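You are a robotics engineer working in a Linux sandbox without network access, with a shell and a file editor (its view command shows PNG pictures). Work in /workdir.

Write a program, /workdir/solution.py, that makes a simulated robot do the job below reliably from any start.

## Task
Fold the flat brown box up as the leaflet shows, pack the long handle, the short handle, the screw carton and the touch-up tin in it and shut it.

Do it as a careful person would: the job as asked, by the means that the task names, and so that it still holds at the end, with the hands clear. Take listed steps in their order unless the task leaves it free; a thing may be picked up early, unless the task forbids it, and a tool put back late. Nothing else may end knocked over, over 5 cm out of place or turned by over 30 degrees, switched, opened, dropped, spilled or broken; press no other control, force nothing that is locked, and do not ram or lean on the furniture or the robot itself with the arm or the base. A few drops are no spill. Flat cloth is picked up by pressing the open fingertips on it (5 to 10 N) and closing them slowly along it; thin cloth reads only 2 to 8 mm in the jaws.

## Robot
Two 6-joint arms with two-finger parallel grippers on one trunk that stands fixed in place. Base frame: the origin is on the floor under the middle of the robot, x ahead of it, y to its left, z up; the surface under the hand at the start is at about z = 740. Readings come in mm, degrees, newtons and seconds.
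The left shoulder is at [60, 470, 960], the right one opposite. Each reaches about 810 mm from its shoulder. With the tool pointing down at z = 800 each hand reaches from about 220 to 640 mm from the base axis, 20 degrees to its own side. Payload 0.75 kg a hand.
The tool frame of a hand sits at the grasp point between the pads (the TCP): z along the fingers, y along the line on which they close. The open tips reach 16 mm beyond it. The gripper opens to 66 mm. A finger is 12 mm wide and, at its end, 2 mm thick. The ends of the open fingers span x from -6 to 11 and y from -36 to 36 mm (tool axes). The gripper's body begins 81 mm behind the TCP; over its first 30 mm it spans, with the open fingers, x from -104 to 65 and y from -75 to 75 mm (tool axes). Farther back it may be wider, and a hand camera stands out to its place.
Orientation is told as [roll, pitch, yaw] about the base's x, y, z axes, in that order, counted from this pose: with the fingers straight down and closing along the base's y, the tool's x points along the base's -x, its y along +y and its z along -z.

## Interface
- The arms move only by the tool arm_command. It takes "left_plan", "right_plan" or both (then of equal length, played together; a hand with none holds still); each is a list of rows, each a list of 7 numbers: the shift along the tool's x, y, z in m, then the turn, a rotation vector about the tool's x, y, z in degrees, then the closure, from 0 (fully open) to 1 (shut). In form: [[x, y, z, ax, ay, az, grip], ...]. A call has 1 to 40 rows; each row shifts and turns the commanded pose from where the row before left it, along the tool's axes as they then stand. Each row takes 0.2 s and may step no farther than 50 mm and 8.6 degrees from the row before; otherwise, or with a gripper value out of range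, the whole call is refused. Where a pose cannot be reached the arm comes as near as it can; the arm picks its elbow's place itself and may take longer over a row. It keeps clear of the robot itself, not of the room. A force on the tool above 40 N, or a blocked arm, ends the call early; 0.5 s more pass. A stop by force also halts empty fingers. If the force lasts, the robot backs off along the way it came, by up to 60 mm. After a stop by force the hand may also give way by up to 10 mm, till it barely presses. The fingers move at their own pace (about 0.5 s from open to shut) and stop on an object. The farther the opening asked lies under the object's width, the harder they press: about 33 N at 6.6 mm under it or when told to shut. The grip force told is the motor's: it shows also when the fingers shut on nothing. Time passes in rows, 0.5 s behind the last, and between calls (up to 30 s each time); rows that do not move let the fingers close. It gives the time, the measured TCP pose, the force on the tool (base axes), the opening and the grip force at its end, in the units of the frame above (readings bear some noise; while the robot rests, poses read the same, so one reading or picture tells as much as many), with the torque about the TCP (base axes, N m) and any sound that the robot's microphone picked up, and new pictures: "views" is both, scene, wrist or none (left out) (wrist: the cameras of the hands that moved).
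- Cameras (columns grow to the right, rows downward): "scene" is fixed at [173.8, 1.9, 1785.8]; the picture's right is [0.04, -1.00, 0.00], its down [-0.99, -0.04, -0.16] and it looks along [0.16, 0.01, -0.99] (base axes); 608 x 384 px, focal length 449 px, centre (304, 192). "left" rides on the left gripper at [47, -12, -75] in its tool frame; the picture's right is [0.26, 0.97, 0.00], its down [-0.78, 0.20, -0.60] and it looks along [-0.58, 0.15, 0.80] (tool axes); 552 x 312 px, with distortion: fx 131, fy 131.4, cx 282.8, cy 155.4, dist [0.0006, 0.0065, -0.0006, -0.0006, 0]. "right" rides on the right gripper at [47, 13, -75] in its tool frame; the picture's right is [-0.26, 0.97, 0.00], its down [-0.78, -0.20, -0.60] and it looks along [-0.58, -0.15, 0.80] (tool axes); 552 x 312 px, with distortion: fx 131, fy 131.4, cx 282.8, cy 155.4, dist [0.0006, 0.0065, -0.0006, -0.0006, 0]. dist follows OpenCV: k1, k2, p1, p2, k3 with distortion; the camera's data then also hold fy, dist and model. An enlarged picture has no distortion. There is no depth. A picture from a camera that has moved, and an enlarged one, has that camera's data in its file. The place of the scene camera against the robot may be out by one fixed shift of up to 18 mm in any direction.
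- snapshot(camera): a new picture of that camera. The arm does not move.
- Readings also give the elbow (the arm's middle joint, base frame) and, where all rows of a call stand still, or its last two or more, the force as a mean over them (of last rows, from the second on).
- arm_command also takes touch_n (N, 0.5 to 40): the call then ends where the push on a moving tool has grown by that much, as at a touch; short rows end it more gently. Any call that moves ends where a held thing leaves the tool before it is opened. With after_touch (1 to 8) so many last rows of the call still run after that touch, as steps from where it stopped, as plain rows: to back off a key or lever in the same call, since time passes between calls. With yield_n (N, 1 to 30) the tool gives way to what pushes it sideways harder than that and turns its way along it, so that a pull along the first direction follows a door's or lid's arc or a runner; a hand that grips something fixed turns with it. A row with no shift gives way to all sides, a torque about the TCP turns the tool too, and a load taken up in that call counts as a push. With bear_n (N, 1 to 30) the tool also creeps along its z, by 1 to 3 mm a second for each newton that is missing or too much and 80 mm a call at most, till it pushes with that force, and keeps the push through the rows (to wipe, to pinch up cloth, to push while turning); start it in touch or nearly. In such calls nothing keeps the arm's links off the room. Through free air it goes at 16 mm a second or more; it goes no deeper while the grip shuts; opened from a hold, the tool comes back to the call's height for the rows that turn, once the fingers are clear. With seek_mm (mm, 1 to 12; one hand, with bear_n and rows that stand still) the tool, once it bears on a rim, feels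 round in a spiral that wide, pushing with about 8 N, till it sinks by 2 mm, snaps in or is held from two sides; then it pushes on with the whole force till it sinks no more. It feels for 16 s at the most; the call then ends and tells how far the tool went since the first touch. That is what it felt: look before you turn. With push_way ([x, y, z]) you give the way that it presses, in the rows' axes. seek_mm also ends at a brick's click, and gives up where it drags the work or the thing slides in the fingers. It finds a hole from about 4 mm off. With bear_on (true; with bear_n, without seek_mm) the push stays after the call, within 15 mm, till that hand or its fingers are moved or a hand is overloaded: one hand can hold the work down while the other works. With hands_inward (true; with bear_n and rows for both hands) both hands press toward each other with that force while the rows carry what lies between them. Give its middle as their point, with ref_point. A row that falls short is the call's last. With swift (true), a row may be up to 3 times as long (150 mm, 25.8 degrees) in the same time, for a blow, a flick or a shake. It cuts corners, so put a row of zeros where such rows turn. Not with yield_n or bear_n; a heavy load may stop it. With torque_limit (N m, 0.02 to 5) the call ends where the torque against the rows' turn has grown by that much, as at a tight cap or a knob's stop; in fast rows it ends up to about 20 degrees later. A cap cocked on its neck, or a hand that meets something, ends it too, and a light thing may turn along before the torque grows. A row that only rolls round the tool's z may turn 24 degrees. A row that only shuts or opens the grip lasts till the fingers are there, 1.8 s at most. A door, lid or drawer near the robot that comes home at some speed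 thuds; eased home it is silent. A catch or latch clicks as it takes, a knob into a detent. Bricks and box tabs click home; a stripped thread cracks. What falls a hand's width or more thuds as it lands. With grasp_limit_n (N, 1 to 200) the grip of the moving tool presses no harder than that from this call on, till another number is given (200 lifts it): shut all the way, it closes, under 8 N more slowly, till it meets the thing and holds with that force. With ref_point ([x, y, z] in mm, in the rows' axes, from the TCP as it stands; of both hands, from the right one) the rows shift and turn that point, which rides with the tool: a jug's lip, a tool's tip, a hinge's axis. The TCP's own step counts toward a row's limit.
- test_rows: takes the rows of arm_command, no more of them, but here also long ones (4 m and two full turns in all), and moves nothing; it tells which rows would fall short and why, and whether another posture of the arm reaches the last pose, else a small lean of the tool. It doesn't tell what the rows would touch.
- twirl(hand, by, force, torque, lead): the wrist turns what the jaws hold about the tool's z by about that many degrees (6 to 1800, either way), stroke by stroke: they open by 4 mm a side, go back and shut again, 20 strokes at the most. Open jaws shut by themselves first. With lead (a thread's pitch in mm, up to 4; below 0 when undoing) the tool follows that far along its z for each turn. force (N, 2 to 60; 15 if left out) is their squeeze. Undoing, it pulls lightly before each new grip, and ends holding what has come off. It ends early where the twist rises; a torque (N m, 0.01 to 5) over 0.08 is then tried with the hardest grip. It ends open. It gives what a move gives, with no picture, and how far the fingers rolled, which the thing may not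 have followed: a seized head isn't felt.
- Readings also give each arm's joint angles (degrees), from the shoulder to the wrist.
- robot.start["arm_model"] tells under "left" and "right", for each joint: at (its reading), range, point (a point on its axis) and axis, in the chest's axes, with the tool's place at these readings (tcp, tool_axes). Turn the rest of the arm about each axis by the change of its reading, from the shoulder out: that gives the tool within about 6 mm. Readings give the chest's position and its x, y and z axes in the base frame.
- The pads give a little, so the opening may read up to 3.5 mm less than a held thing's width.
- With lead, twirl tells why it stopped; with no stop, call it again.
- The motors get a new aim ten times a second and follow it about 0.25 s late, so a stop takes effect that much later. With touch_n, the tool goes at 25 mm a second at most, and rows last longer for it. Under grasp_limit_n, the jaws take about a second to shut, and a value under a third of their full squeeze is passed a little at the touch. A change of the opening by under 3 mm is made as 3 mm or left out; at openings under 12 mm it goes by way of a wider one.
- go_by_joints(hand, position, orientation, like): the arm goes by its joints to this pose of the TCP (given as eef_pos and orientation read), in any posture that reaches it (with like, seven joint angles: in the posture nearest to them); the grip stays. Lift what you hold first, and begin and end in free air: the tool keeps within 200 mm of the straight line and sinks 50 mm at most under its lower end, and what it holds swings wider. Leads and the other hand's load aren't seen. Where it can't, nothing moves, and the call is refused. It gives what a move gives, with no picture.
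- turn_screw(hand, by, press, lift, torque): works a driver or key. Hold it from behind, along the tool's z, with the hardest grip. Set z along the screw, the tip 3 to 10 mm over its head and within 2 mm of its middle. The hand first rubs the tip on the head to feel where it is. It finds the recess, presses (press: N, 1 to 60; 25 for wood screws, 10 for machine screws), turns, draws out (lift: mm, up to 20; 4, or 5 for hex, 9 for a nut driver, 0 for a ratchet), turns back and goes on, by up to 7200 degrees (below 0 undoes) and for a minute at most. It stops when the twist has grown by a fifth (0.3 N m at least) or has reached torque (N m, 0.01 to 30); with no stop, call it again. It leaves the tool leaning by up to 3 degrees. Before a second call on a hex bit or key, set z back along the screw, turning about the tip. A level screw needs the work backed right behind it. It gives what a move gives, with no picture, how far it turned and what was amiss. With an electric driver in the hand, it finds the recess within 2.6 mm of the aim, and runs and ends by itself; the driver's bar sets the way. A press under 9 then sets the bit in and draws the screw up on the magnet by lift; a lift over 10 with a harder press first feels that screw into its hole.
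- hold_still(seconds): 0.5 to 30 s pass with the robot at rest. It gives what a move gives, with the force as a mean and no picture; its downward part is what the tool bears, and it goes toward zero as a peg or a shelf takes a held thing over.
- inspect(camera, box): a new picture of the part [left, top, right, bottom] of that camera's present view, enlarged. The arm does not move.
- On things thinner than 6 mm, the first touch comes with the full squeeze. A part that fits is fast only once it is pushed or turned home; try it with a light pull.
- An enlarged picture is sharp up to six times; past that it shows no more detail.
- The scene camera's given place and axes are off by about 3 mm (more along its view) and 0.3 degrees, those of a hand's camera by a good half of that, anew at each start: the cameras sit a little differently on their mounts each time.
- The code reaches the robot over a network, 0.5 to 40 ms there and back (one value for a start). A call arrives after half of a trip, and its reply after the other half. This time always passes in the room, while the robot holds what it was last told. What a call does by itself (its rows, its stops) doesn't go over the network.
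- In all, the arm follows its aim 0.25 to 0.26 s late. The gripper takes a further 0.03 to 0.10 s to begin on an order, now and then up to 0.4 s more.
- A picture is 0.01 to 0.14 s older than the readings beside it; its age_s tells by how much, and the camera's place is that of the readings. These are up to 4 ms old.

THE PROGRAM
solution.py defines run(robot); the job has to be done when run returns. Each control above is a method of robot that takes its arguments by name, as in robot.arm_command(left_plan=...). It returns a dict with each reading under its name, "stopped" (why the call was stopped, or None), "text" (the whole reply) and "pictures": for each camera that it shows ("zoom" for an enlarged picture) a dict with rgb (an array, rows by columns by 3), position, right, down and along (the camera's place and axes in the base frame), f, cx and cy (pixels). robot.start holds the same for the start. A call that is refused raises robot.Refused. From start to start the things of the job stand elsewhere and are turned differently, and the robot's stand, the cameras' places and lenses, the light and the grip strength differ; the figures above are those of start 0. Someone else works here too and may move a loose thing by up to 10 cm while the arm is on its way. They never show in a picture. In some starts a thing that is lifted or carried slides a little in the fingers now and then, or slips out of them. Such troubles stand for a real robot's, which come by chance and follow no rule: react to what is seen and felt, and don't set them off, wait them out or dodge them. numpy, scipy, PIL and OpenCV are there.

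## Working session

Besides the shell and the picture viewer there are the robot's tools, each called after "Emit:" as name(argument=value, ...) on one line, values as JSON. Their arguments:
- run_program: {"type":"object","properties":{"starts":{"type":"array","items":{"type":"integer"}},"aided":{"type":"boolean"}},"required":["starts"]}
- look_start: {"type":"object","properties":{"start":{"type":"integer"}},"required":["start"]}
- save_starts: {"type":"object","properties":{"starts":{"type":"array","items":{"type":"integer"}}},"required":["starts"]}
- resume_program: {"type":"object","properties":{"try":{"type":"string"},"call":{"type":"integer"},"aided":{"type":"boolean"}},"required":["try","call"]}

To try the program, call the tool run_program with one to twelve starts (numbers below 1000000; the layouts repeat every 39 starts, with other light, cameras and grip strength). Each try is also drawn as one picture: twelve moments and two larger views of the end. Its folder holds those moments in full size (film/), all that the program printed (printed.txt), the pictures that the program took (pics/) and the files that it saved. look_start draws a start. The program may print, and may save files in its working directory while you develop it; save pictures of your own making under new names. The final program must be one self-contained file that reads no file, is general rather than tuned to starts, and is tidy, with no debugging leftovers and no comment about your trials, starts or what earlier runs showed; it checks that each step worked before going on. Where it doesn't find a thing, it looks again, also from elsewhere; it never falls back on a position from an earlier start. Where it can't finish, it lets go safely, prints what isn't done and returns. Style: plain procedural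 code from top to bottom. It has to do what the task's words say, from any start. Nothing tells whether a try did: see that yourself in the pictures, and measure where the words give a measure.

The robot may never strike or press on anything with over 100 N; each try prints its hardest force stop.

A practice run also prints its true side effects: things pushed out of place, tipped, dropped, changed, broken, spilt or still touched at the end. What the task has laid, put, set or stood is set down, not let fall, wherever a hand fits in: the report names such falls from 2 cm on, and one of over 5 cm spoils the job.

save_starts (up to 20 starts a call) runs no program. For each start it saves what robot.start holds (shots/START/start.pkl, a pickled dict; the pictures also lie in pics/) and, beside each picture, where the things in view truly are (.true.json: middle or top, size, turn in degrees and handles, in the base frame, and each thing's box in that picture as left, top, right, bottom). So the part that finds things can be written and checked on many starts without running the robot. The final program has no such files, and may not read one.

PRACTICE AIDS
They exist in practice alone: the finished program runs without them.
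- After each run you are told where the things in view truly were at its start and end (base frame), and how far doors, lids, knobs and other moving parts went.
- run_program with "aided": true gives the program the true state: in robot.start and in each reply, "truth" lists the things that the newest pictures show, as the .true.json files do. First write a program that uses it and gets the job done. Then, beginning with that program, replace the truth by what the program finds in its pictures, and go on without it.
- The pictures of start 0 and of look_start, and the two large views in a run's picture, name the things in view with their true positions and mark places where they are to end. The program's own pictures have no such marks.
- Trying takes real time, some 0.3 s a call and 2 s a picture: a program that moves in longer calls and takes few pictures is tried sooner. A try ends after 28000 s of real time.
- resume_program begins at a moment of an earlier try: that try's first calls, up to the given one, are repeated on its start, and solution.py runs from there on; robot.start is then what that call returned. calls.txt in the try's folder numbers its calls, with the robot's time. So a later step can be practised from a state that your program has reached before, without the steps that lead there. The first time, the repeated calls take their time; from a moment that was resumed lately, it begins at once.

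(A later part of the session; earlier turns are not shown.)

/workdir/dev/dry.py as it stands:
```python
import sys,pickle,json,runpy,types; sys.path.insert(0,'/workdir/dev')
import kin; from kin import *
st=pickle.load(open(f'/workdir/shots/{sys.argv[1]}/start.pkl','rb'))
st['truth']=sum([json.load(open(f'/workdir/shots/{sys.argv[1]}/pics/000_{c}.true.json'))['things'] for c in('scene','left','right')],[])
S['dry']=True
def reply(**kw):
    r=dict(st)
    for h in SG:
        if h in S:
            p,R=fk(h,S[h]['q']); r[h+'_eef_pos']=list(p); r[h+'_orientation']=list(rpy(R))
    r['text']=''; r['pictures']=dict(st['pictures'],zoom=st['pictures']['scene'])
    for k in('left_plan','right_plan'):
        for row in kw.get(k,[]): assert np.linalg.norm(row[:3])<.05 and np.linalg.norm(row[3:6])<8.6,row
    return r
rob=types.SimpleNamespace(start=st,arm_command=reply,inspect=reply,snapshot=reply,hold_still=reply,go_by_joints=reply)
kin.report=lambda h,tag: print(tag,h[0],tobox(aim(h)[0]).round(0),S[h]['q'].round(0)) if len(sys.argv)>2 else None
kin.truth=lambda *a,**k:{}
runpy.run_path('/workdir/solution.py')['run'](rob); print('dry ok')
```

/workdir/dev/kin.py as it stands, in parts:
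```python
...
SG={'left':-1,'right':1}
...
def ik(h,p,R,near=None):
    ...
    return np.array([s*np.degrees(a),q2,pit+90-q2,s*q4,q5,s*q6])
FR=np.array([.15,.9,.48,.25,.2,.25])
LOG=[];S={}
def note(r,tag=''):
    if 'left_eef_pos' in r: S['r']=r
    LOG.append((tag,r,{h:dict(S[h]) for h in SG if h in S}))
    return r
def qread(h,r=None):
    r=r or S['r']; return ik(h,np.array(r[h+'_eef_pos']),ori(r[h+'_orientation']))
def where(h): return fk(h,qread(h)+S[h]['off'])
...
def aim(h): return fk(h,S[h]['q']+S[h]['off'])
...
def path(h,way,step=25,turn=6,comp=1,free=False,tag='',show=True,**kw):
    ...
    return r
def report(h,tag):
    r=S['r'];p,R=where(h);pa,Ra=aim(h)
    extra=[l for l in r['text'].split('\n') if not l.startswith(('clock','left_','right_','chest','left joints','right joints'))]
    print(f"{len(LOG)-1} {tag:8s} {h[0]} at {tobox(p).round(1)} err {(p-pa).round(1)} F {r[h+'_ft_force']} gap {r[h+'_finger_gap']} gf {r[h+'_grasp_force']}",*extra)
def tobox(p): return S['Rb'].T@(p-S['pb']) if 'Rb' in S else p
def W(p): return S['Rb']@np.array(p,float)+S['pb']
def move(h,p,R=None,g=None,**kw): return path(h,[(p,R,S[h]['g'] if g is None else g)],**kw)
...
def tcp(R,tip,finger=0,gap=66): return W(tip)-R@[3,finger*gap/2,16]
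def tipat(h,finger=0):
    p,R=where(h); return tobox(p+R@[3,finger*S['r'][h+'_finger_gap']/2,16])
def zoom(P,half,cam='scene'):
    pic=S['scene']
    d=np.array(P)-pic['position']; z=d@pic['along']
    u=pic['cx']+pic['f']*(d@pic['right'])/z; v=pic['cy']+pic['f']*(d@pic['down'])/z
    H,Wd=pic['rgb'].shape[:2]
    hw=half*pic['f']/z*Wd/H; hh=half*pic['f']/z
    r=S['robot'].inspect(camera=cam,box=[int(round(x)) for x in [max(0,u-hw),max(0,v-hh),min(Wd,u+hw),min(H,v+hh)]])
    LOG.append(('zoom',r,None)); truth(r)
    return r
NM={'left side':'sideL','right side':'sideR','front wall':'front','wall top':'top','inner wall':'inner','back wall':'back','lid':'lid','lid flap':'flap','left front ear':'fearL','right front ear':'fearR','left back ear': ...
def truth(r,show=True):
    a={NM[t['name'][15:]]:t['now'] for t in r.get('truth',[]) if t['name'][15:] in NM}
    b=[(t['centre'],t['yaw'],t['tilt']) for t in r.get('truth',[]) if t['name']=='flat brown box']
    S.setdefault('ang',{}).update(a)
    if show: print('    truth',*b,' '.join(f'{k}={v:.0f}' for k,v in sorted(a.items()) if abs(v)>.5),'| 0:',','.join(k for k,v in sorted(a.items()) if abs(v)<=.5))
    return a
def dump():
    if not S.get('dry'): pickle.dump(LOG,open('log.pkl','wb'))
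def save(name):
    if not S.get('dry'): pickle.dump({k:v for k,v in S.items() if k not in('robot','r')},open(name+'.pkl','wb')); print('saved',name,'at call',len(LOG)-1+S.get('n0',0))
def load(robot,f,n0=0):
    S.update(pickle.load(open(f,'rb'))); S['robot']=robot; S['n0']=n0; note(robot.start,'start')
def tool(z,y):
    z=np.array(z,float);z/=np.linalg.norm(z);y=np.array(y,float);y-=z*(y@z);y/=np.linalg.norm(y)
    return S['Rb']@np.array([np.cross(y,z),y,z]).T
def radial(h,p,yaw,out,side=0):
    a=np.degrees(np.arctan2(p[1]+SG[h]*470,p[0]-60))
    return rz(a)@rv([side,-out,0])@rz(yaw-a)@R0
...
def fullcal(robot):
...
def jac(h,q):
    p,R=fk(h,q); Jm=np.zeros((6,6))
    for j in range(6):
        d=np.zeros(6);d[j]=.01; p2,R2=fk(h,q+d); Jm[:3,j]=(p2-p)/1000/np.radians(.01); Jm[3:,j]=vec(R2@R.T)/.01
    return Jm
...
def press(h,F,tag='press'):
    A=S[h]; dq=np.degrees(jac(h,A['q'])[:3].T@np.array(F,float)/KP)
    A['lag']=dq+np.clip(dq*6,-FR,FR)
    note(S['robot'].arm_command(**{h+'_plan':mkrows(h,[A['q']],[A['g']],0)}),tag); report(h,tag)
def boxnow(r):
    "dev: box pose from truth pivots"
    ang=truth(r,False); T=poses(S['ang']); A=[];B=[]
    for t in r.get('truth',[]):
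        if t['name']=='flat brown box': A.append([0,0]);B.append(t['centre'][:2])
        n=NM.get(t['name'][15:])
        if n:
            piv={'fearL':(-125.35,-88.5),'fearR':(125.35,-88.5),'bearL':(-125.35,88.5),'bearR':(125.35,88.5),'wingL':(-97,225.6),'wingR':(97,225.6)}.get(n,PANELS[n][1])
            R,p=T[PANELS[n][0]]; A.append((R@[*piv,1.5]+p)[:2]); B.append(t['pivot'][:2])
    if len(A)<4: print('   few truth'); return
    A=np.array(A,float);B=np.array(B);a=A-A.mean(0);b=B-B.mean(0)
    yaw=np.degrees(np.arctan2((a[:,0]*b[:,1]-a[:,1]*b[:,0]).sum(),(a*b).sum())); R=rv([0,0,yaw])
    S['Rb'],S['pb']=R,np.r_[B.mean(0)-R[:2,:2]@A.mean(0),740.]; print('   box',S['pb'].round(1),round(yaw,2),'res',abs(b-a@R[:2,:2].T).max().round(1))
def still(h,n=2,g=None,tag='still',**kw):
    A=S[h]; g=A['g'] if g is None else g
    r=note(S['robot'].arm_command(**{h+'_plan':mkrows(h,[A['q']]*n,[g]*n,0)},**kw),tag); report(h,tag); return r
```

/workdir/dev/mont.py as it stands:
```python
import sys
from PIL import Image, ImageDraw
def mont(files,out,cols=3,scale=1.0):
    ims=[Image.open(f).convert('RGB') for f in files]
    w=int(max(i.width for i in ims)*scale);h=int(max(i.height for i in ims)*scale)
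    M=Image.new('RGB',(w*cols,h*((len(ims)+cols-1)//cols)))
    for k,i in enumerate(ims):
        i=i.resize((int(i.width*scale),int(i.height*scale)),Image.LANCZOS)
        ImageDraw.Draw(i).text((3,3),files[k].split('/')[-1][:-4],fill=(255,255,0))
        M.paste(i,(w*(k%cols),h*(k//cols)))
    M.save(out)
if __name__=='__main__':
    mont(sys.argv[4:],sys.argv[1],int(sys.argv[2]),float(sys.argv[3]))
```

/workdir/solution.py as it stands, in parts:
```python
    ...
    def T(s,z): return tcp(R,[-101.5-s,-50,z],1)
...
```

Emit:
resume_program(try="009_start3", call=23, aided=true)

```text
start 3: the program ran to its end; ended at 105 s after 34 calls; force stops 0; side effects: order box is still touched; picture: runs/011_start3/film.png
truly, at the start (base frame, mm): flat brown box middle [390.0, 8.0, 741.0], turned -2.0 degrees; long handle middle [390.0, -291.0, 748.0], turned 86.0 degrees; flat brown box inside top [390.0, 10.0, 743.0], turned -2.0 degrees; short handle middle [464.0, -269.0, 748.0], turned -97.0 degrees; screw carton middle [571.0, -197.0, 750.0], turned -23.0 degrees; touch-up tin middle [543.0, -325.0, 751.0], turned 74.0 degrees; flat brown box left side middle [264.0, 12.0, 741.0], turned to 0.0 degrees (shut 90.0, open 0.0); flat brown box left front ear middle [260.0, -105.0, 741.0], turned to -0.0 degrees (shut 90.0, open 0.0); flat brown box left back ear middle [268.0, 127.0, 741.0], turned to 0.0 degrees (shut 90.0, open 0.0); flat brown box front wall middle [386.0, -108.0, 741.0], turned to -0.0 degrees (shut 90.0, open 0.0); flat brown box wall top middle [385.0, -135.0, 741.0], turned to -0.0 degrees (shut 90.0, open 0.0); flat brown box back wall middle [393.0, 124.0, 741.0], turned to -0.0 degrees (shut 90.0, open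 0.0); flat brown box inner wall middle [384.0, -162.0, 741.0], turned to 0.0 degrees (shut 90.0, open 0.0); flat brown box right side middle [515.0, 4.0, 741.0], turned to 0.0 degrees (shut 90.0, open 0.0); flat brown box left lid wing middle [281.0, 241.0, 741.0], turned to 0.0 degrees (shut 90.0, open 0.0); flat brown box right front ear middle [511.0, -113.0, 741.0], turned to -0.0 degrees (shut 90.0, open 0.0)
truly, at the end (base frame, mm): flat brown box middle [413.0, -2.0, 741.0], turned -2.0 degrees; long handle middle [390.0, -291.0, 748.0], turned 86.0 degrees; flat brown box inside top [414.0, 0.0, 743.0], turned -2.0 degrees; short handle middle [464.0, -269.0, 748.0], turned -97.0 degrees; screw carton middle [571.0, -197.0, 750.0], turned -23.0 degrees; touch-up tin middle [543.0, -325.0, 751.0], turned 74.0 degrees; flat brown box back wall middle [418.0, 114.0, 741.0], turned to 0.0 degrees (shut 90.0, open 0.0); flat brown box left side middle [288.0, 3.0, 742.0], turned to 0.8 degrees (shut 90.0, open 0.0); flat brown box left front ear middle [284.0, -115.0, 742.0], turned to -0.0 degrees (shut 90.0, open 0.0); flat brown box right back ear middle [543.0, 109.0, 742.0], turned to 0.0 degrees (shut 90.0, open 0.0); flat brown box right side middle [539.0, -6.0, 742.0], turned to 0.0 degrees (shut 90.0, open 0.0); flat brown box left back ear middle [292.0, 118.0, 742.0], turned to 0.0 degrees (shut 90.0, open 0.0); flat brown box front wall middle [409.0, -117.0, 742.0], turned to -0.0 degrees (shut 90.0, open 0.0); flat brown box lid middle [422.0, 224.0, 741.0], turned to -0.0 degrees (shut 90.0, open 0.0); flat brown box wall top middle [408.0, -145.0, 742.0], turned to 0.0 degrees (shut 90.0, open 0.0); flat brown box inner wall middle [407.0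, -172.0, 742.0], turned to -0.0 degrees (shut 90.0, open 0.0)
truly, parts that move: flat brown box left side turns from 90 (shut) to 0 (open) degrees: 0 at the start, 0 to 0.8 on the way, 0.8 at the end; flat brown box left front ear turns from 90 (shut) to 0 (open) degrees: -0 at the start, -0 to -0 on the way, -0 at the end; flat brown box left back ear turns from 90 (shut) to 0 (open) degrees: 0 at the start, 0 to 0 on the way, 0 at the end; flat brown box front wall turns from 90 (shut) to 0 (open) degrees: -0 at the start, -0 to -0 on the way, -0 at the end; flat brown box wall top turns from 90 (shut) to 0 (open) degrees: -0 at the start, -0 to -0 on the way, 0 at the end; flat brown box back wall turns from 90 (shut) to 0 (open) degrees: -0 at the start, -0 to -0 on the way, 0 at the end; flat brown box inner wall turns from 90 (shut) to 0 (open) degrees: 0 at the start, 0 to 0 on the way, -0 at the end; flat brown box right side turns from 90 (shut) to 0 (open) degrees: 0 at the start, 0 to 0 on the way, 0 at the end
.1
   tip [-43.3 -51.6   8.7]
    truth ([414.0, -2.0, 741.0], -2.0, 0) sideL=1 | 0: back,bearL,bearR,fearL,front,inner,lid,sideR,top
22 scoop    r at [-109.1  -50.3   36.4] err [-0.8 -1.3 -5.1] F [-2.2, -2.2, -5.7] gap 66.0 gf 0.1
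   tip [-38.9 -51.6  17. ]
    truth ([414.0, -2.0, 741.0], -2.0, 0) sideL=1 | 0: back,bearL,bearR,fearL,front,inner,lid,sideR,top
23 scoop    r at [-103.5  -50.    42. ] err [-1.2 -1.  -5.6] F [-2.7, -1.9, -4.9] gap 66.0 gf 0.1
   tip [-33.2 -51.3  22.6]
    truth ([414.0, -2.0, 741.0], -2.0, 0) sideL=1 | 0: back,bearL,bearR,fearL,front,inner,lid,sideR,top
24 scoop    r at [-96.  -50.4  46. ] err [-1.7 -1.4 -5.5] F [-2.2, -3.5, -4.6] gap 66.0 gf 0.1
   tip [-25.7 -51.7  26.6]
    truth ([414.0, -2.0, 741.0], -2.0, 0) sideL=1 | 0: back,bearL,bearR,fearL,front,inner,lid,sideR,top
25 scoop    r at [-84.9 -48.6  52.4] err [-0.5  0.4 -1.1] F [-6.9, -9.4, 2.1] gap 66.0 gf 0.1
   tip [-14.5 -49.7  32.9]
    truth ([414.0, -2.0, 741.0], -2.0, 0) sideL=1 | 0: back,bearL,bearR,fearL,front,inner,lid,sideR,top
26 scoop    r at [-75.1 -49.4  52.2] err [-0.7 -0.4 -1.3] F [-7.2, -8.0, 2.6] gap 66.0 gf 0.1
   tip [ -4.7 -50.6  32.7]
    truth ([414.0, -2.0, 741.0], -2.0, 0) sideL=1 | 0: back,bearL,bearR,fearL,front,inner,lid,sideR,top
27 scoop    r at [-66.5 -49.3  51.3] err [-0.1 -0.4 -2.2] F [-6.9, -10.2, 0.7] gap 66.0 gf 0.1
   tip [  3.9 -50.5  31.8]
    truth ([414.0, -2.0, 741.0], -2.0, 0) sideL=1 | 0: back,bearL,bearR,fearL,front,inner,lid,sideR,top
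    truth ([414.0, -2.0, 741.0], -2.0, 0) sideL=1 | 0: back,bearL,bearR,fearL,front,inner,lid,sideR,top
29 back     r at [-78.4 -51.   47.6] err [-0.2 -2.1 -5.9] F [6.1, 10.1, -4.0] gap 66.0 gf 0.1
    truth ([414.0, -2.0, 741.0], -2.0, 0) sideL=1 | 0: back,bearL,bearR,fearL,front,inner,lid,sideR,top
30 back     r at [-90.6 -50.3  47.9] err [-0.3 -1.4 -5.7] F [7.2, 11.4, -3.6] gap 66.0 gf 0.0
    truth ([414.0, -2.0, 741.0], -2.0, 0) sideL=1 | 0: back,bearL,bearR,fearL,front,inner,lid,sideR,top
31 back     r at [-104.7  -50.5   47.8] err [ 0.6 -1.6 -5.8] F [6.6, 10.2, -4.3] gap 66.0 gf 0.0
    truth ([414.0, -2.0, 741.0], -2.0, 0) sideL=1 | 0: back,bearL,bearR,fearL,front,inner,lid,sideR,top
32 back     r at [-125.5  -49.8   48.5] err [ 0.8 -0.9 -5.1] F [6.2, 10.1, -3.9] gap 66.0 gf 0.1
    truth ([414.0, -2.0, 741.0], -2.0, 0) sideL=1 | 0: back,bearL,bearR,fearL,front,inner,lid,sideR,top
    truth ([413.0, -2.0, 741.0], -2.0, 0) sideL=1 | 0: back,bearL,bearR,fearL,front,inner,lid,sideR,top
```

```bash
cd /workdir; head -50 runs/011_start3/printed.txt | cut -c1-160 | grep -v truth; ls runs/011_start3/pics; python3 dev/mont.py /tmp/a.png 2 1.3 $(ls runs/011_start3/pics/*_right.png | head -2)
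```

```text
1          l at [ 0.1 74.  76.3] err [0.3 0.9 0.3] F [-5.2, 5.7, 2.0] gap 66.0 gf 0.0
2          l at [-1.5 73.8 29.3] err [-1.3  0.7 -1.7] F [1.8, -0.6, 2.8] gap 66.0 gf 0.0
3          l at [-1.1 73.3 27.3] err [-0.9  0.2  3.3] F [-7.1, 8.2, 11.3] gap 66.0 gf 0.1
4 press    l at [-1.  73.6 27.4] err [-0.8  0.5  3.4] F [-1.7, 2.0, 21.5] gap 65.5 gf 0.1
[  0.5 102.7   5.2] [-2.3 38.4 17.6]
5          l at [24.8 67.4 27.8] err [-0.3 -5.6  6.9] F [-8.3, 6.9, 9.8] gap 65.8 gf 0.1
   box [411.7   0.6 740. ] -2.08 res 0.8
7          l at [18.2 71.2 70.5] err [-0.8  0.4 -5.7] F [-0.6, -0.4, -4.5] gap 0.0 gf 23.2
8          l at [18.9 71.7 28.4] err [-0.1  0.9  0.2] F [-0.4, -0.8, 2.4] gap 0.0 gf 24.2
9          l at [18.9 71.9 21.8] err [-0.   1.1  0.6] F [-1.6, 1.3, 7.2] gap 0.0 gf 23.3
10 press    l at [19.1 72.  21.8] err [0.2 1.2 0.6] F [4.0, -2.9, 18.9] gap 0.0 gf 23.9
[20.1 71.2  5.6]
   box [413.8  -1.5 740. ] -2.08 res 0.8
12          r at [-124.2  -51.2   99. ] err [ 0.1 -2.3 -0.6] F [-4.2, -9.5, -1.0] gap 66.0 gf 0.0
13          r at [-124.1  -49.    29.4] err [ 0.2 -0.1 -0.2] F [0.8, 1.9, 2.5] gap 66.0 gf 0.0
13 settle0  r at [-124.1  -49.    29.4] err [ 0.2 -0.1 -0.2] F [0.8, 1.9, 2.5] gap 66.0 gf 0.0
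14 scoop    r at [-123.8  -50.8   20.6] err [-0.5 -1.9 -1.9] F [-2.8, -3.9, 2.8] gap 66.0 gf 0.1
   tip [-53.4 -52.    1.1]
15 scoop    r at [-121.8  -50.4   19.6] err [ 0.5 -1.4 -1. ] F [-4.0, -7.0, 3.2] gap 66.0 gf 0.0
   tip [-51.4 -51.7  -0. ]
16 scoop    r at [-119.9  -48.7   19.8] err [-0.5  0.3 -0.8] F [-5.0, -8.7, 1.5] gap 66.0 gf 0.1
   tip [-49.5 -50.    0.1]
17 scoop    r at [-117.1  -49.3   19.9] err [-0.7 -0.3 -0.7] F [-5.1, -8.9, 2.0] gap 66.0 gf 0.1
   tip [-46.8 -50.3   0.5]
18 scoop    r at [-116.8  -48.6   19.4] err [-2.4  0.4 -1.2] F [-7.3, -9.3, 3.2] gap 66.0 gf 0.0
   tip [-46.5 -49.8   0. ]
19 scoop    r at [-116.7  -48.6   19.5] err [-2.3  0.4 -4.1] F [-4.5, -3.5, -2.3] gap 66.0 gf 0.0
   tip [-46.4 -49.7   0.1]
20 scoop    r at [-115.   -49.5   23. ] err [-1.6 -0.5 -4.5] F [0.4, -0.2, -5.8] gap 66.0 gf 0.1
   tip [-44.7 -50.7   3.7]
21 scoop    r at [-113.5  -50.4   28.1] err [-1.2 -1.4 -5.5] F [-1.4, -2.2, -5.8] gap 66.0 gf 0.1
   tip [-43.3 -51.6   8.7]
22 scoop    r at [-109.1  -50.3   36.4] err [-0.8 -1.3 -5.1] F [-2.2, -2.2, -5.7] gap 66.0 gf 0.1
   tip [-38.9 -51.6  17. ]
23 scoop    r at [-103.5  -50.    42. ] err [-1.2 -1.  -5.6] F [-2.7, -1.9, -4.9] gap 66.0 gf 0.1
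   tip [-33.2 -51.3  22.6]
24 scoop    r at [-96.  -50.4  46. ] err [-1.7 -1.4 -5.5] F [-2.2, -3.5, -4.6] gap 66.0 gf 0.1
   tip [-25.7 -51.7  26.6]
041_zoom.json
041_zoom.png
047_zoom.json
047_zoom.png
057_right.json
057_right.png
058_right.json
058_right.png
059_right.json
059_right.png
060_right.json
060_right.png
061_right.json
061_right.png
063_right.json
063_right.png
064_right.json
064_right.png
065_right.json
065_right.png
066_right.json
066_right.png
067_zoom.json
067_zoom.png
068_right.json
068_right.png
070_right.json
070_right.png
071_right.json
071_right.png
072_right.json
072_right.png
075_zoom.json
075_zoom.png
```

View /tmp/a.png

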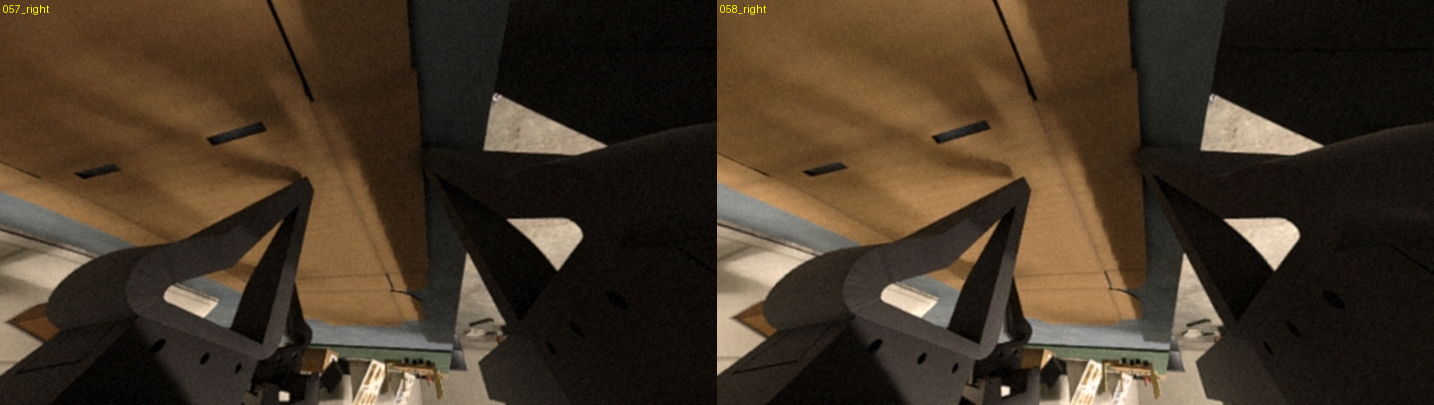

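```bash
cd /workdir; cat > dev/kp.py <<'E'
import pickle,sys,glob
sys.path.insert(0,'dev')
from kin import *
for h in SG:
    D=[];Tq=[];Q=[]
    for f in sys.argv[1:]:
        for tag,r,st in pickle.load(open(f+'/log.pkl','rb')):
            if not st or h not in st or 'left_eef_pos' not in r or tag=='start': continue
            q=qread(h,r); qc=ik(h,*st[h]['cmd'])
            if qc is None or abs(qc-q).max()>6: continue
            tau=jac(h,q).T@np.r_[r[h+'_ft_force'],r[h+'_torque']]
            D.append(np.radians(qc-q));Tq.append(-tau);Q.append(q)
    D=np.array(D);Tq=np.array(Tq)
    for j in range(6):
        A=np.c_[D[:,j],np.ones(len(D))]; k=np.linalg.lstsq(A,Tq[:,j],rcond=None)[0]
        print(h,j,len(D),k.round(3),'res',(Tq[:,j]-A@k).std().round(3),'tau range',Tq[:,j].min().round(2),Tq[:,j].max().round(2))
E
python3 dev/kp.py runs/009_start3 runs/010_start3 runs/011_start3
python3 - <<'E'
import pickle,sys
sys.path.insert(0,'/workdir/dev')
from kin import *
L=pickle.load(open('/workdir/runs/011_start3/log.pkl','rb'))
h='right'
for tag,r,st in L[12:]:
    if st:
        q=qread(h,r); qc=ik(h,*st[h]['cmd']);tau=-jac(h,q).T@np.r_[r[h+'_ft_force'],r[h+'_torque']]
        print(tag,q.round(1),(qc-q).round(2),tau.round(2),st[h]['lag'].round(2))
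print(st[h]['bias'])
E
```

```text
left 0 134 [59.095 -0.031] res 0.316 tau range -1.29 0.88
left 1 134 [210.478   3.917] res 1.572 tau range -2.31 16.52
left 2 134 [352.425   1.888] res 1.095 tau range -3.26 9.75
left 3 134 [-1.426  0.021] res 0.098 tau range -0.34 0.34
left 4 134 [101.98   0.08] res 0.622 tau range -1.91 2.13
left 5 134 [2.086 0.001] res 0.028 tau range -0.07 0.09
right 0 109 [95.039  0.079] res 0.355 tau range -2.96 0.66
right 1 109 [32.162  0.167] res 0.958 tau range -4.0 2.24
right 2 109 [272.211   1.375] res 0.897 tau range -6.21 3.87
right 3 109 [ 1.477 -0.042] res 0.208 tau range -0.97 0.42
right 4 109 [-13.381   0.176] res 1.361 tau range -3.67 2.4
right 5 109 [-0.207  0.011] res 0.04 tau range -0.08 0.18
 [ 63.   29.4  91.5  -4.7  53.1 -22.4] [ 0.23  0.02 -1.15 -0.29  0.06  0.01] [ 0.39 -1.53 -3.74  0.08 -1.89  0.01] [ 0.15  0.9  -0.48  0.05  0.08 -0.25]
 [ 63.2  37.5  92.8  -5.8  43.7 -20.9] [ 0.07 -0.15  0.13 -0.23 -0.44 -0.06] [-0.09  1.36  1.2   0.01  0.23  0.  ] [ 0.15  0.9   0.48 -0.25 -0.2   0.25]
scoop [ 63.   38.6  92.8  -5.8  43.  -21.1] [-0.23 -0.3  -0.3  -0.1  -0.62 -0.21] [-0.22  0.19 -1.4  -0.12 -1.09 -0.04] [-0.15  0.9   0.17 -0.25 -0.2   0.16]
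scoop [ 62.7  38.7  92.9  -5.5  42.4 -22. ] [-0.06 -0.12 -0.82 -0.39 -0.22  0.32] [-0.04 -0.14 -2.48 -0.15 -1.59 -0.03] [-0.15  0.9  -0.2  -0.23 -0.2  -0.16]
scoop [ 62.7  39.   92.3  -5.7  42.7 -21.9] [-0.35 -0.21 -0.88  0.19  0.11 -0.28] [-0.07 -1.06 -3.37 -0.14 -1.73 -0.03] [-0.15  0.9  -0.48  0.02  0.2  -0.25]
scoop [ 62.1  39.1  92.   -4.9  42.8 -22.7] [-0.14 -0.12 -1.01 -0.33  0.13  0.06] [-0.04 -0.95 -3.42 -0.09 -1.85 -0.01] [-0.15  0.9  -0.48  0.25  0.2  -0.25]
scoop [ 62.1  39.3  91.7  -4.8  43.  -22.9] [-0.34 -0.21 -0.93 -0.38  0.01 -0.  ] [-0.91 -0.64 -3.66 -0.32 -2.07  0.01] [-0.15  0.9  -0.48  0.25  0.2  -0.25]
scoop [ 62.1  39.3  91.7  -4.8  43.1 -22.9] [-0.33 -1.7  -0.92 -0.35  0.37 -0.03] [-1.04 -1.92 -2.39 -0.45 -0.81 -0.05] [-0.15 -0.22 -0.48  0.25  0.2  -0.25]
scoop [ 61.9  38.9  91.5  -4.8  43.8 -23. ] [-0.24 -2.44 -0.89 -0.23  0.22 -0.11] [ 0.28 -2.65 -1.29 -0.04  0.03 -0.07] [-0.15 -0.9  -0.48  0.25  0.2  -0.25]
scoop [ 61.7  38.3  91.4  -4.8  44.6 -23.3] [-0.18 -2.55 -0.9  -0.13  0.16 -0.  ] [-0.05 -3.1  -2.27 -0.11 -0.42 -0.02] [-0.15 -0.9  -0.48  0.25  0.2  -0.25]
scoop [ 61.2  37.6  90.8  -4.6  46.  -24.1] [-0.14 -2.53 -0.86 -0.14  0.11  0.15] [-0.42 -3.14 -2.43 -0.15 -0.52  0.02] [-0.15 -0.9  -0.48  0.25  0.2  -0.25]
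scoop [ 60.7  37.4  89.9  -4.5  47.  -24.8] [-0.2  -2.57 -0.86 -0.08  0.16 -0.04] [-0.68 -2.73 -2.21 -0.22 -0.48  0.01] [-0.15 -0.9  -0.48  0.25  0.2  -0.25]
scoop [ 59.8  37.3  89.1  -4.3  47.7 -25.9] [-0.25 -2.04 -1.21  0.01  0.48  0.03] [-0.03 -2.81 -2.59 -0.07 -0.74  0.  ] [-0.15 -0.56 -0.48  0.25  0.2  -0.25]
scoop [ 58.7  37.5  87.2  -4.   49.  -27.1] [-0.23 -0.26 -0.84 -0.02  0.09 -0.11] [-0.37 -0.72 -3.55 -0.24 -2.08 -0.03] [-0.15  0.9  -0.48  0.25  0.2  -0.25]
scoop [ 57.7  38.2  85.8  -3.9  49.7 -28.3] [-0.23 -0.19 -1.01  0.07  0.12 -0.06] [-0.81 -0.27 -2.98 -0.31 -1.83 -0.  ] [-0.15  0.9  -0.48  0.25  0.2  -0.25]
scoop [ 56.8  39.   84.5  -3.8  50.2 -29.3] [-0.19 -0.34 -0.94  0.1   0.2  -0.03] [-0.05 -1.48 -4.05 -0.04 -2.19  0.06] [-0.15  0.9  -0.48  0.25  0.2  -0.25]
back [ 58.   38.5  86.3  -4.1  49.5 -27.7] [ 0.19 -2.6   0.11 -0.34 -0.37  0.33] [-0.2  -0.16  3.11 -0.03  2.08 -0.01] [ 0.15 -0.9   0.48 -0.25 -0.2   0.25]
back [ 59.4  37.6  88.   -4.6  48.7 -26. ] [ 0.08 -2.62  0.19 -0.15 -0.36  0.09] [0.02 0.33 3.87 0.1  2.4  0.02] [ 0.15 -0.9   0.48 -0.25 -0.2   0.25]
back [ 60.9  36.6  89.9  -4.9  48.  -24.2] [ 0.19 -2.73  0.36 -0.2  -0.54  0.23] [ 0.25 -0.23  3.23  0.18  2.1   0.01] [ 0.15 -0.9   0.48 -0.25 -0.2   0.25]
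back [ 63.3  35.2  92.5  -5.3  46.8 -21.5] [ 0.19 -2.72  0.47 -0.26 -0.56  0.26] [ 0.32 -0.03  3.32  0.14  2.07 -0.  ] [ 0.15 -0.9   0.48 -0.25 -0.2   0.25]
 [ 63.3  35.   92.7  -5.4  46.8 -21.4] [ 0.1  -2.52  0.25 -0.25 -0.55  0.16] [ 0.25 -0.22  2.37  0.14  1.53 -0.  ] [ 0.15 -0.9   0.48 -0.25 -0.2   0.25]Traceback (most recent call last):
  File "<stdin>", line 10, in <module>
TypeError: 'NoneType' object is not subscriptable
```

```bash
cd /workdir; cat >> dev/kin.py <<'E'
def quiet():
    if not S.get('dry'): sys.stdout=open('out.txt','w',buffering=1)
def angs(r=None):
    truth(r or S['r'],False); return S['ang']
E
sed -i "s/    ang=truth(r,False); T=poses(S\['ang'\])/    if S.get('dry'): return\n    ang=truth(r,False); T=poses(S['ang'])/" dev/kin.py
sed -i "s/^kin.truth=.*/import collections; S['ang']=collections.defaultdict(float); kin.truth=lambda *a,**k:{}/" dev/dry.py
cat > solution.py <<'E'
import sys; sys.path.insert(0,'/workdir/dev')
from kin import *
def run(robot):
    quiet()
    if S.get('dry'): fullcal(robot)
    else: load(robot,'/workdir/runs/009_start3/cal.pkl',23)
    L,Rr='left','right'
    S['right']['bias'][1]+=.3; FR[1]=1.15; FR[2]=.55
    RL=tool([.2,-.2,-1],[0,1,0])
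    move(L,tcp(RL,[0,70,60]),RL,g=0,free=True)
    move(L,tcp(RL,[0,70,15]),free=True,step=10)
    move(L,tcp(RL,[0,70,8])); press(L,[0,0,-6])
    move(L,tcp(RL,[25,70,5]),step=5)
    boxnow(zoom(W([0,0,0]),200))
    RL=radial(L,W([20,70,0]),-50,15)
    move(L,tcp(RL,[20,70,60]),RL,g=1,free=True)
    move(L,tcp(RL,[0,50,12]),free=True,step=10)
    move(L,tcp(RL,[0,50,5])); press(L,[0,0,-12]); print(tipat(L).round(1))
    boxnow(zoom(W([0,0,0]),200)); save('held')
    R=tool([np.tan(np.radians(8)),.05,-1],[-1,0,0])
    def T(s,z): return tcp(R,[-101.5-s,-50,z],1)
    move(Rr,T(54,80),R)
    for ov in (6,10,15):
        move(Rr,T(54,10),step=10)
        for s,z in [(53,3),(52,.5),(47,.5),(47-ov,.5),(47-ov,3),(47-ov,6),(46-ov,10),(45-ov,14)]:
            r=move(Rr,T(s,z),step=3,tag='scoop',views='wrist' if z==6 else 'none'); print('   tip',(tipat(Rr,1)+[101.5,0,0]).round(1),angs()['sideL'])
        if angs()['sideL']>10: break
        move(Rr,T(50,20)); boxnow(zoom(W([0,0,0]),200))
    for s,z in [(32,22),(28,28),(22,32),(14,34),(4,34),(-4,34)]:
        r=move(Rr,T(s,z),step=3,tag='scoop',views='none'); print('   tip',(tipat(Rr,1)+[101.5,0,0]).round(1),angs()['sideL'])
    zoom(W([-60,0,20]),130)
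    for s,z in [(8,34),(20,34),(35,34),(56,34)]:
        r=move(Rr,T(s,z),step=4,tag='back',views='wrist'); print(angs()['sideL'])
    note(robot.hold_still(seconds=5)); zoom(W([-60,0,20]),130)
    dump()
E
python3 dev/dry.py 3 | tail -1
```

```text
dry ok
```

Emit:
resume_program(try="009_start3", call=23, aided=true)

```text
start 3: the program ran to its end; ended at 126 s after 58 calls; force stops 0; side effects: order box is still touched; picture: runs/012_start3/film.png
truly, at the start (base frame, mm): flat brown box middle [390.0, 8.0, 741.0], turned -2.0 degrees; long handle middle [390.0, -291.0, 748.0], turned 86.0 degrees; flat brown box inside top [390.0, 10.0, 743.0], turned -2.0 degrees; short handle middle [464.0, -269.0, 748.0], turned -97.0 degrees; screw carton middle [571.0, -197.0, 750.0], turned -23.0 degrees; touch-up tin middle [543.0, -325.0, 751.0], turned 74.0 degrees; flat brown box left side middle [264.0, 12.0, 741.0], turned to 0.0 degrees (shut 90.0, open 0.0); flat brown box left front ear middle [260.0, -105.0, 741.0], turned to -0.0 degrees (shut 90.0, open 0.0); flat brown box left back ear middle [268.0, 127.0, 741.0], turned to 0.0 degrees (shut 90.0, open 0.0); flat brown box front wall middle [386.0, -108.0, 741.0], turned to -0.0 degrees (shut 90.0, open 0.0); flat brown box wall top middle [385.0, -135.0, 741.0], turned to -0.0 degrees (shut 90.0, open 0.0); flat brown box back wall middle [393.0, 124.0, 741.0], turned to -0.0 degrees (shut 90.0, open 0.0); flat brown box inner wall middle [384.0, -162.0, 741.0], turned to 0.0 degrees (shut 90.0, open 0.0); flat brown box right side middle [515.0, 4.0, 741.0], turned to 0.0 degrees (shut 90.0, open 0.0); flat brown box left lid wing middle [281.0, 241.0, 741.0], turned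 to 0.0 degrees (shut 90.0, open 0.0); flat brown box right front ear middle [511.0, -113.0, 741.0], turned to -0.0 degrees (shut 90.0, open 0.0)
truly, at the end (base frame, mm): flat brown box middle [417.0, -4.0, 741.0], turned -2.0 degrees; long handle middle [390.0, -291.0, 748.0], turned 86.0 degrees; flat brown box inside top [417.0, -2.0, 743.0], turned -2.0 degrees; short handle middle [464.0, -269.0, 748.0], turned -97.0 degrees; screw carton middle [571.0, -197.0, 750.0], turned -23.0 degrees; touch-up tin middle [543.0, -325.0, 751.0], turned 74.0 degrees; flat brown box back wall middle [421.0, 112.0, 741.0], turned to 0.0 degrees (shut 90.0, open 0.0); flat brown box left side middle [291.0, 0.0, 741.0], turned to 0.0 degrees (shut 90.0, open 0.0); flat brown box left front ear middle [287.0, -117.0, 742.0], turned to 0.0 degrees (shut 90.0, open 0.0); flat brown box left back ear middle [295.0, 116.0, 742.0], turned to 0.0 degrees (shut 90.0, open 0.0); flat brown box right side middle [542.0, -8.0, 742.0], turned to 0.0 degrees (shut 90.0, open 0.0); flat brown box right back ear middle [546.0, 107.0, 742.0], turned to 0.0 degrees (shut 90.0, open 0.0); flat brown box front wall middle [413.0, -120.0, 742.0], turned to 0.0 degrees (shut 90.0, open 0.0); flat brown box wall top middle [412.0, -147.0, 742.0], turned to -0.0 degrees (shut 90.0, open 0.0); flat brown box lid middle [424.0, 222.0, 741.0], turned to -0.0 degrees (shut 90.0, open 0.0); flat brown box inner wall middle [411.0, -174.0, 742.0], turned to -0.0 degrees (shut 90.0, open 0.0)
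truly, parts that move: flat brown box left side turns from 90 (shut) to 0 (open) degrees: 0 at the start, 0 to 9 on the way, 0 at the end; flat brown box left front ear turns from 90 (shut) to 0 (open) degrees: -0 at the start, -0 to -0 on the way, 0 at the end; flat brown box left back ear turns from 90 (shut) to 0 (open) degrees: 0 at the start, 0 to 0 on the way, 0 at the end; flat brown box front wall turns from 90 (shut) to 0 (open) degrees: -0 at the start, -0 to -0 on the way, 0 at the end; flat brown box wall top turns from 90 (shut) to 0 (open) degrees: -0 at the start, -0 to -0 on the way, -0 at the end; flat brown box back wall turns from 90 (shut) to 0 (open) degrees: -0 at the start, -0 to -0 on the way, 0 at the end; flat brown box inner wall turns from 90 (shut) to 0 (open) degrees: 0 at the start, 0 to 0 on the way, -0 at the end; flat brown box right side turns from 90 (shut) to 0 (open) degrees: 0 at the start, 0 to 0 on the way, 0 at the end
```

```bash
cd /workdir; cat $(ls -d runs/* | tail -1)/out.txt | cut -c1-130 | tail -n +8 | sed 's/ gap.*//' | paste -sd' ' | sed 's/ \([0-9]\+ [a-z]\)/\n\1/g'
```

```text
7          l at [19.6 70.2 74.2] err [ 0.6 -0.6 -2. ] F [0.1, -0.1, -5.0] 8          l at [-3.1 52.7 24.5] err [-2.   2.  -3.7] F [-3.7, 4.2, 3.9] 9          l at [-2.5 51.8 22. ] err [-1.4  1.1  0.8] F [-6.3, 8.2, 9.4]
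10 press    l at [-2.  52.1 22.1] err [-1.   1.4  0.9] F [1.1, -1.0, 33.6] [-1.1 51.4  5.9]     truth ([416.0, -4.0, 741.0], -2.0, 0)  | 0: back,bearL,bearR,fearL,front,lid,sideL,sideR,top,wingL    box [415.5  -4.2 740. ] -2.36 res 0.9 saved held at call 34 12          r at [-123.9  -50.8  100.6] err [ 1.  -2.8  0. ] F [-4.1, -10.2, -0.4] 13          r at [-124.4  -49.3   30.8] err [ 0.6 -1.3  0.2] F [2.2, 2.7, 2.8]
14 scoop    r at [-123.7  -50.1   22.5] err [ 0.3 -2.1 -1. ] F [-0.5, -1.8, 3.3]    tip [-52.6 -52.3   2. ] 0.0
15 scoop    r at [-123.   -50.2   20.5] err [-0.  -2.2 -0.5] F [-2.5, -6.3, 3.3]    tip [-51.9 -52.4  -0.1] 0.0
16 scoop    r at [-117.8  -48.6   21.2] err [ 0.2 -0.6  0.1] F [-4.4, -9.2, 1.2]    tip [-46.6 -50.7   0.5] 0.0
17 scoop    r at [-117.   -47.2   20.5] err [-5.   1.  -0.6] F [-9.2, -10.3, 3.6]    tip [-46.1 -49.4   0.1] -0.0
18 scoop    r at [-116.9  -47.3   20.6] err [-4.9  0.9 -3. ] F [-5.9, -4.2, -2.6]    tip [-46.  -49.4   0.2] 0.3
19 scoop    r at [-117.   -47.8   22. ] err [-5.   0.4 -4.6] F [-4.5, -2.2, -5.4]    tip [-46.1 -49.9   1.7] 0.6
20 scoop    r at [-111.1  -48.1   30.7] err [-0.  -0.1  0.2] F [-1.1, -1.2, -4.8]    tip [-40.1 -50.1  10.2] 0.2
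21 scoop    r at [-109.7  -48.4   34. ] err [ 0.4 -0.4 -0.6] F [-1.1, -1.5, -5.5]    tip [-38.6 -50.4  13.5] 0.2 22          r at [-119.9  -49.    40.8] err [ 1.1 -1.   0.3] F [4.3, 9.3, -5.1]     truth ([416.0, -4.0, 741.0], -2.0, 0)  | 0: back,bearL,bearR,fearL,front,inner,lid,sideL,sideR,top    box [415.5  -4.3 740. ] -2.3 res 0.8 24          r at [-124.   -49.    30.7] err [ 1.  -1.   0.1] F [1.8, 2.3, 3.0]
25 scoop    r at [-122.7  -50.    23.4] err [ 1.3 -2.  -0.1] F [-1.1, -0.8, 2.8]    tip [-51.5 -51.9   2.7] 0.2
26 scoop    r at [-122.4  -51.1   19.6] err [ 0.5 -3.1 -1.4] F [-4.7, -9.0, 2.8]    tip [-51.3 -53.2  -1. ] 0.2
27 scoop    r at [-117.5  -48.5   21.9] err [ 0.6 -0.5  0.8] F [-4.5, -8.9, 1.9]    tip [-46.3 -50.4   1.2] 0.2
28 scoop    r at [-116.9  -46.8   19.9] err [-8.8  1.6 -1.2] F [-10.5, -11.2, 5.2]    tip [-46.  -49.1  -0.5] -0.0
29 scoop    r at [-116.8  -46.8   19.9] err [-8.7  1.6 -3.7] F [-8.2, -5.0, -2.5]    tip [-45.9 -49.1  -0.4] 0.3
30 scoop    r at [-116.7  -46.7   21.3] err [-8.6  1.7 -5.2] F [-7.3, -1.6, -5.7]    tip [-45.9 -49.2   1.2] 2.6
31 scoop    r at [-116.4  -47.    24.2] err [-9.3  1.4 -6.3] F [-6.8, 0.6, -7.5]    tip [-45.6 -49.4   4.1] 6.0
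32 scoop    r at [-106.1  -48.4   34.1] err [-0.1 -0.3 -0.5] F [-0.9, -0.9, -4.9]    tip [-35.1 -50.2  13.6] 0.0 33          r at [-119.8  -50.2   39.7] err [ 1.1 -2.2 -0.9] F [5.0, 10.3, -3.1]     truth ([416.0, -4.0, 741.0], -2.0, 0)  | 0: back,bearL,bearR,fearL,front,inner,lid,sideL,sideR,top    box [415.5  -4.3 740. ] -2.3 res 0.8 35          r at [-124.   -49.9   30.7] err [ 1.  -1.9  0.1] F [2.2, 3.3, 3.4]
36 scoop    r at [-123.9  -51.1   21.9] err [-0.  -3.  -1.6] F [-1.6, -3.5, 3.6]    tip [-52.8 -53.1   1.3] 0.0
37 scoop    r at [-122.6  -50.9   19.8] err [ 0.3 -2.9 -1.3] F [-4.6, -6.5, 5.0]    tip [-51.5 -53.   -0.8] 0.0
38 scoop    r at [-117.4  -48.3   21.6] err [ 0.6 -0.3  0.5] F [-5.5, -9.7, 1.9]    tip [-46.3 -50.3   0.9] 0.0
39 scoop    r at [-116.4  -46.6   19.2] err [-13.3   2.   -1.9] F [-15.6, -13.0, 5.1]    tip [-45.6 -49.2  -1. ] -0.0
40 scoop    r at [-116.3  -46.5   19.2] err [-13.1   2.   -4.4] F [-13.1, -6.1, -1.2]    tip [-45.5 -49.2  -0.9] 0.1
41 scoop    r at [-116.   -46.8   19.7] err [-12.9   1.7  -6.9] F [-9.6, -2.2, -6.2]    tip [-45.3 -49.4  -0.4] 0.7
42 scoop    r at [-115.6  -47.1   22.6] err [-13.5   1.5  -7.9] F [-9.2, -2.0, -6.8]    tip [-44.9 -49.6   2.6] 4.6
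43 scoop    r at [-115.1  -47.3   26.4] err [-14.    1.4  -8.2] F [-9.5, 0.0, -8.3]    tip [-44.4 -49.8   6.4] 9.0 44          r at [-119.5  -49.5   40.7] err [ 1.4 -1.5  0.2] F [4.9, 11.1, -3.2]     truth ([417.0, -4.0, 741.0], -2.0, 0)  | 0: back,bearL,bearR,fearL,front,inner,lid,sideL,sideR,top    box [416.5  -3.7 740. ] -1.98 res 1.3
46 scoop    r at [-103.   -48.9   42.2] err [ 0.  -0.6 -0.4] F [-5.5, -9.3, 2.5]    tip [-31.9 -50.6  21.5] 0.0
47 scoop    r at [-98.5 -49.9  45.9] err [ 0.5 -1.7 -2.7] F [-2.7, -4.8, -2.1]    tip [-27.5 -51.9  25.4] 0.0
48 scoop    r at [-92.6 -50.1  49.9] err [ 0.4 -1.9 -2.7] F [-2.3, -4.2, -2.2]    tip [-21.6 -51.9  29.4] 0.0
49 scoop    r at [-84.5 -48.2  54.8] err [ 0.5 -0.   0.2] F [-5.6, -10.1, 1.7]    tip [-13.4 -49.9  34.2] 0.0
50 scoop    r at [-73.5 -49.2  53.7] err [ 1.5 -1.  -0.9] F [-7.0, -9.8, 1.6]    tip [ -2.4 -50.9  33. ] 0.0
51 scoop    r at [-66.5 -49.1  53.5] err [ 0.5 -0.9 -1. ] F [-6.9, -9.0, 0.7]    tip [  4.6 -50.9  32.8] 0.0     truth ([417.0, -4.0, 741.0], -2.0, 0)  | 0: back,bearL,bearR,fearL,front,inner,lid,sideL,sideR,top
53 back     r at [-77.8 -50.7  52.7] err [ 1.2 -2.5 -1.9] F [6.5, 10.5, -2.5] 0.0
54 back     r at [-89.9 -50.   52.5] err [ 1.  -1.8 -2.1] F [6.9, 10.0, -4.1] 0.0
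55 back     r at [-104.4  -50.3   53.1] err [ 1.6 -2.1 -1.4] F [5.6, 10.6, -4.1] 0.0
56 back     r at [-125.1  -51.1   52.9] err [ 1.8 -3.  -1.7] F [5.9, 11.0, -3.7] 0.0     truth ([417.0, -4.0, 741.0], -2.0, 0)  | 0: back,bearL,bearR,fearL,front,inner,lid,sideL,sideR,top
```

```bash
cd /workdir
cat > dev/last.sh <<'E'
cd /workdir; cat $(ls -d runs/* | tail -1)/out.txt | cut -c1-${1:-200}
E
python3 - <<'E'
s=open('/workdir/dev/kin.py').read()
s=s.replace("FR=np.array([.15,.9,.48,.25,.2,.25])","FR=np.array([.15,1.15,.55,.25,.2,.25])")
a=s.index("def report(h,tag):"); b=s.index("def tobox")
s=s[:a]+'''def fmt(v,n=1): return '['+' '.join(f'{x:.{n}f}' for x in v)+']'
def report(h,tag):
    r=S['r'];p,R=where(h);pa,Ra=aim(h); old=dict(S.get('ang',{})); truth(r,False)
    extra=[l for l in r['text'].split('\\n') if not l.startswith(('clock','left_','right_','chest','left joints','right joints'))]
    ch=' '.join(f'{k}={v:.1f}' for k,v in S['ang'].items() if abs(v-S.setdefault('shown',{}).get(k,0))>.25 and not S['shown'].update({k:v}))
    c=[t['centre']+[t['yaw'],t['tilt']] for t in r.get('truth',[]) if t['name']=='flat brown box']
    if c and ('c0' not in S or abs(np.array(c[0])-S['c0']).max()>1): S['c0']=np.array(c[0]); ch+=' box'+fmt(c[0],0)
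    print(f"{len(LOG)-1+S.get('n0',0)} {tag} {h[0]} tip{fmt(tipat(h,S[h].get('fin',0)))} e{fmt(p-pa)} F{fmt(r[h+'_ft_force'],0)} g{r[h+'_finger_gap']:.0f}",ch,*extra)
'''+s[b:]
s=s.replace("LOG.append(('zoom',r,None)); truth(r)\n","LOG.append(('zoom',r,None)); truth(r,False)\n")
open('/workdir/dev/kin.py','w').write(s)
E
cat > solution.py <<'E'
import sys; sys.path.insert(0,'/workdir/dev')
from kin import *
def run(robot):
    quiet()
    if S.get('dry'): fullcal(robot)
    else: load(robot,'/workdir/runs/012_start3/held.pkl',34)
    L,Rr='left','right'
    R=tool([np.tan(np.radians(8)),.05,-1],[-1,0,0]); S[Rr]['fin']=1
    def T(s,z): return tcp(R,[-101.5-s,-50,z],1)
    def A(r,a): return T(r*np.cos(np.radians(a)),1.5+r*np.sin(np.radians(a)))
    move(Rr,T(54,80),R)
    move(Rr,T(54,10),step=10)
    for s,z in [(53,3),(52,.5),(47,.5),(32,.5)]: move(Rr,T(s,z),step=3,tag='in')
    for a in (15,25,35,45,55): move(Rr,A(31,a),step=3,tag='arc')
    move(Rr,A(45,45),step=3,tag='rel');move(Rr,A(55,35),step=3,tag='rel'); still(Rr,10,views='wrist')
    move(Rr,T(55,5),step=4,tag='under')
    for s,z in [(40,6),(30,10),(20,18),(10,25),(3,28)]: move(Rr,T(s,z),step=4,tag='push')
    for s in (-4,-12,-20,-28):
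        move(Rr,T(s,28),step=4,tag='over',views='wrist'); move(Rr,T(25,28),step=4,tag='back')
    still(Rr,25);still(Rr,40); zoom(W([-60,0,20]),130)
    dump()
E
python3 dev/dry.py 3 | tail -1
```

```text
dry ok
```

Emit:
resume_program(try="012_start3", call=34, aided=true)

```text
start 3: the program ran to its end; ended at 138 s after 31 calls; force stops 0; side effects: order box is still touched; picture: runs/013_start3/film.png
truly, at the start (base frame, mm): flat brown box middle [390.0, 8.0, 741.0], turned -2.0 degrees; long handle middle [390.0, -291.0, 748.0], turned 86.0 degrees; flat brown box inside top [390.0, 10.0, 743.0], turned -2.0 degrees; short handle middle [464.0, -269.0, 748.0], turned -97.0 degrees; screw carton middle [571.0, -197.0, 750.0], turned -23.0 degrees; touch-up tin middle [543.0, -325.0, 751.0], turned 74.0 degrees; flat brown box left side middle [264.0, 12.0, 741.0], turned to 0.0 degrees (shut 90.0, open 0.0); flat brown box left front ear middle [260.0, -105.0, 741.0], turned to -0.0 degrees (shut 90.0, open 0.0); flat brown box left back ear middle [268.0, 127.0, 741.0], turned to 0.0 degrees (shut 90.0, open 0.0); flat brown box front wall middle [386.0, -108.0, 741.0], turned to -0.0 degrees (shut 90.0, open 0.0); flat brown box wall top middle [385.0, -135.0, 741.0], turned to -0.0 degrees (shut 90.0, open 0.0); flat brown box back wall middle [393.0, 124.0, 741.0], turned to -0.0 degrees (shut 90.0, open 0.0); flat brown box inner wall middle [384.0, -162.0, 741.0], turned to 0.0 degrees (shut 90.0, open 0.0); flat brown box right side middle [515.0, 4.0, 741.0], turned to 0.0 degrees (shut 90.0, open 0.0); flat brown box left lid wing middle [281.0, 241.0, 741.0], turned to 0.0 degrees (shut 90.0, open 0.0); flat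 brown box right front ear middle [511.0, -113.0, 741.0], turned to -0.0 degrees (shut 90.0, open 0.0)
truly, at the end (base frame, mm): flat brown box middle [417.0, -4.0, 741.0], turned -2.0 degrees; long handle middle [390.0, -291.0, 748.0], turned 86.0 degrees; flat brown box inside top [417.0, -2.0, 743.0], turned -2.0 degrees; short handle middle [464.0, -269.0, 748.0], turned -97.0 degrees; screw carton middle [571.0, -197.0, 750.0], turned -23.0 degrees; touch-up tin middle [543.0, -325.0, 751.0], turned 74.0 degrees; flat brown box back wall middle [421.0, 112.0, 741.0], turned to 0.0 degrees (shut 90.0, open 0.0); flat brown box left side middle [291.0, 0.0, 742.0], turned to 0.0 degrees (shut 90.0, open 0.0); flat brown box left front ear middle [288.0, -117.0, 742.0], turned to 0.0 degrees (shut 90.0, open 0.0); flat brown box left back ear middle [295.0, 115.0, 742.0], turned to 0.0 degrees (shut 90.0, open 0.0); flat brown box front wall middle [414.0, -119.0, 742.0], turned to 0.0 degrees (shut 90.0, open 0.0); flat brown box right side middle [543.0, -7.0, 742.0], turned to 0.0 degrees (shut 90.0, open 0.0); flat brown box right back ear middle [546.0, 108.0, 742.0], turned to 0.0 degrees (shut 90.0, open 0.0); flat brown box wall top middle [413.0, -147.0, 742.0], turned to -0.0 degrees (shut 90.0, open 0.0); flat brown box lid middle [424.0, 223.0, 741.0], turned to -0.0 degrees (shut 90.0, open 0.0); flat brown box inner wall middle [412.0, -174.0, 742.0], turned to -0.0 degrees (shut 90.0, open 0.0)
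truly, parts that move: flat brown box left side turns from 90 (shut) to 0 (open) degrees: 0 at the start, 0 to 8.6 on the way, 0 at the end; flat brown box left front ear turns from 90 (shut) to 0 (open) degrees: -0 at the start, -0 to -0 on the way, 0 at the end; flat brown box left back ear turns from 90 (shut) to 0 (open) degrees: 0 at the start, 0 to 0 on the way, 0 at the end; flat brown box front wall turns from 90 (shut) to 0 (open) degrees: -0 at the start, -0 to -0 on the way, 0 at the end; flat brown box wall top turns from 90 (shut) to 0 (open) degrees: -0 at the start, -0 to -0 on the way, -0 at the end; flat brown box back wall turns from 90 (shut) to 0 (open) degrees: -0 at the start, -0 to -0 on the way, 0 at the end; flat brown box inner wall turns from 90 (shut) to 0 (open) degrees: 0 at the start, 0 to 0 on the way, -0 at the end; flat brown box right side turns from 90 (shut) to 0 (open) degrees: 0 at the start, 0 to 0 on the way, 0 at the end
```

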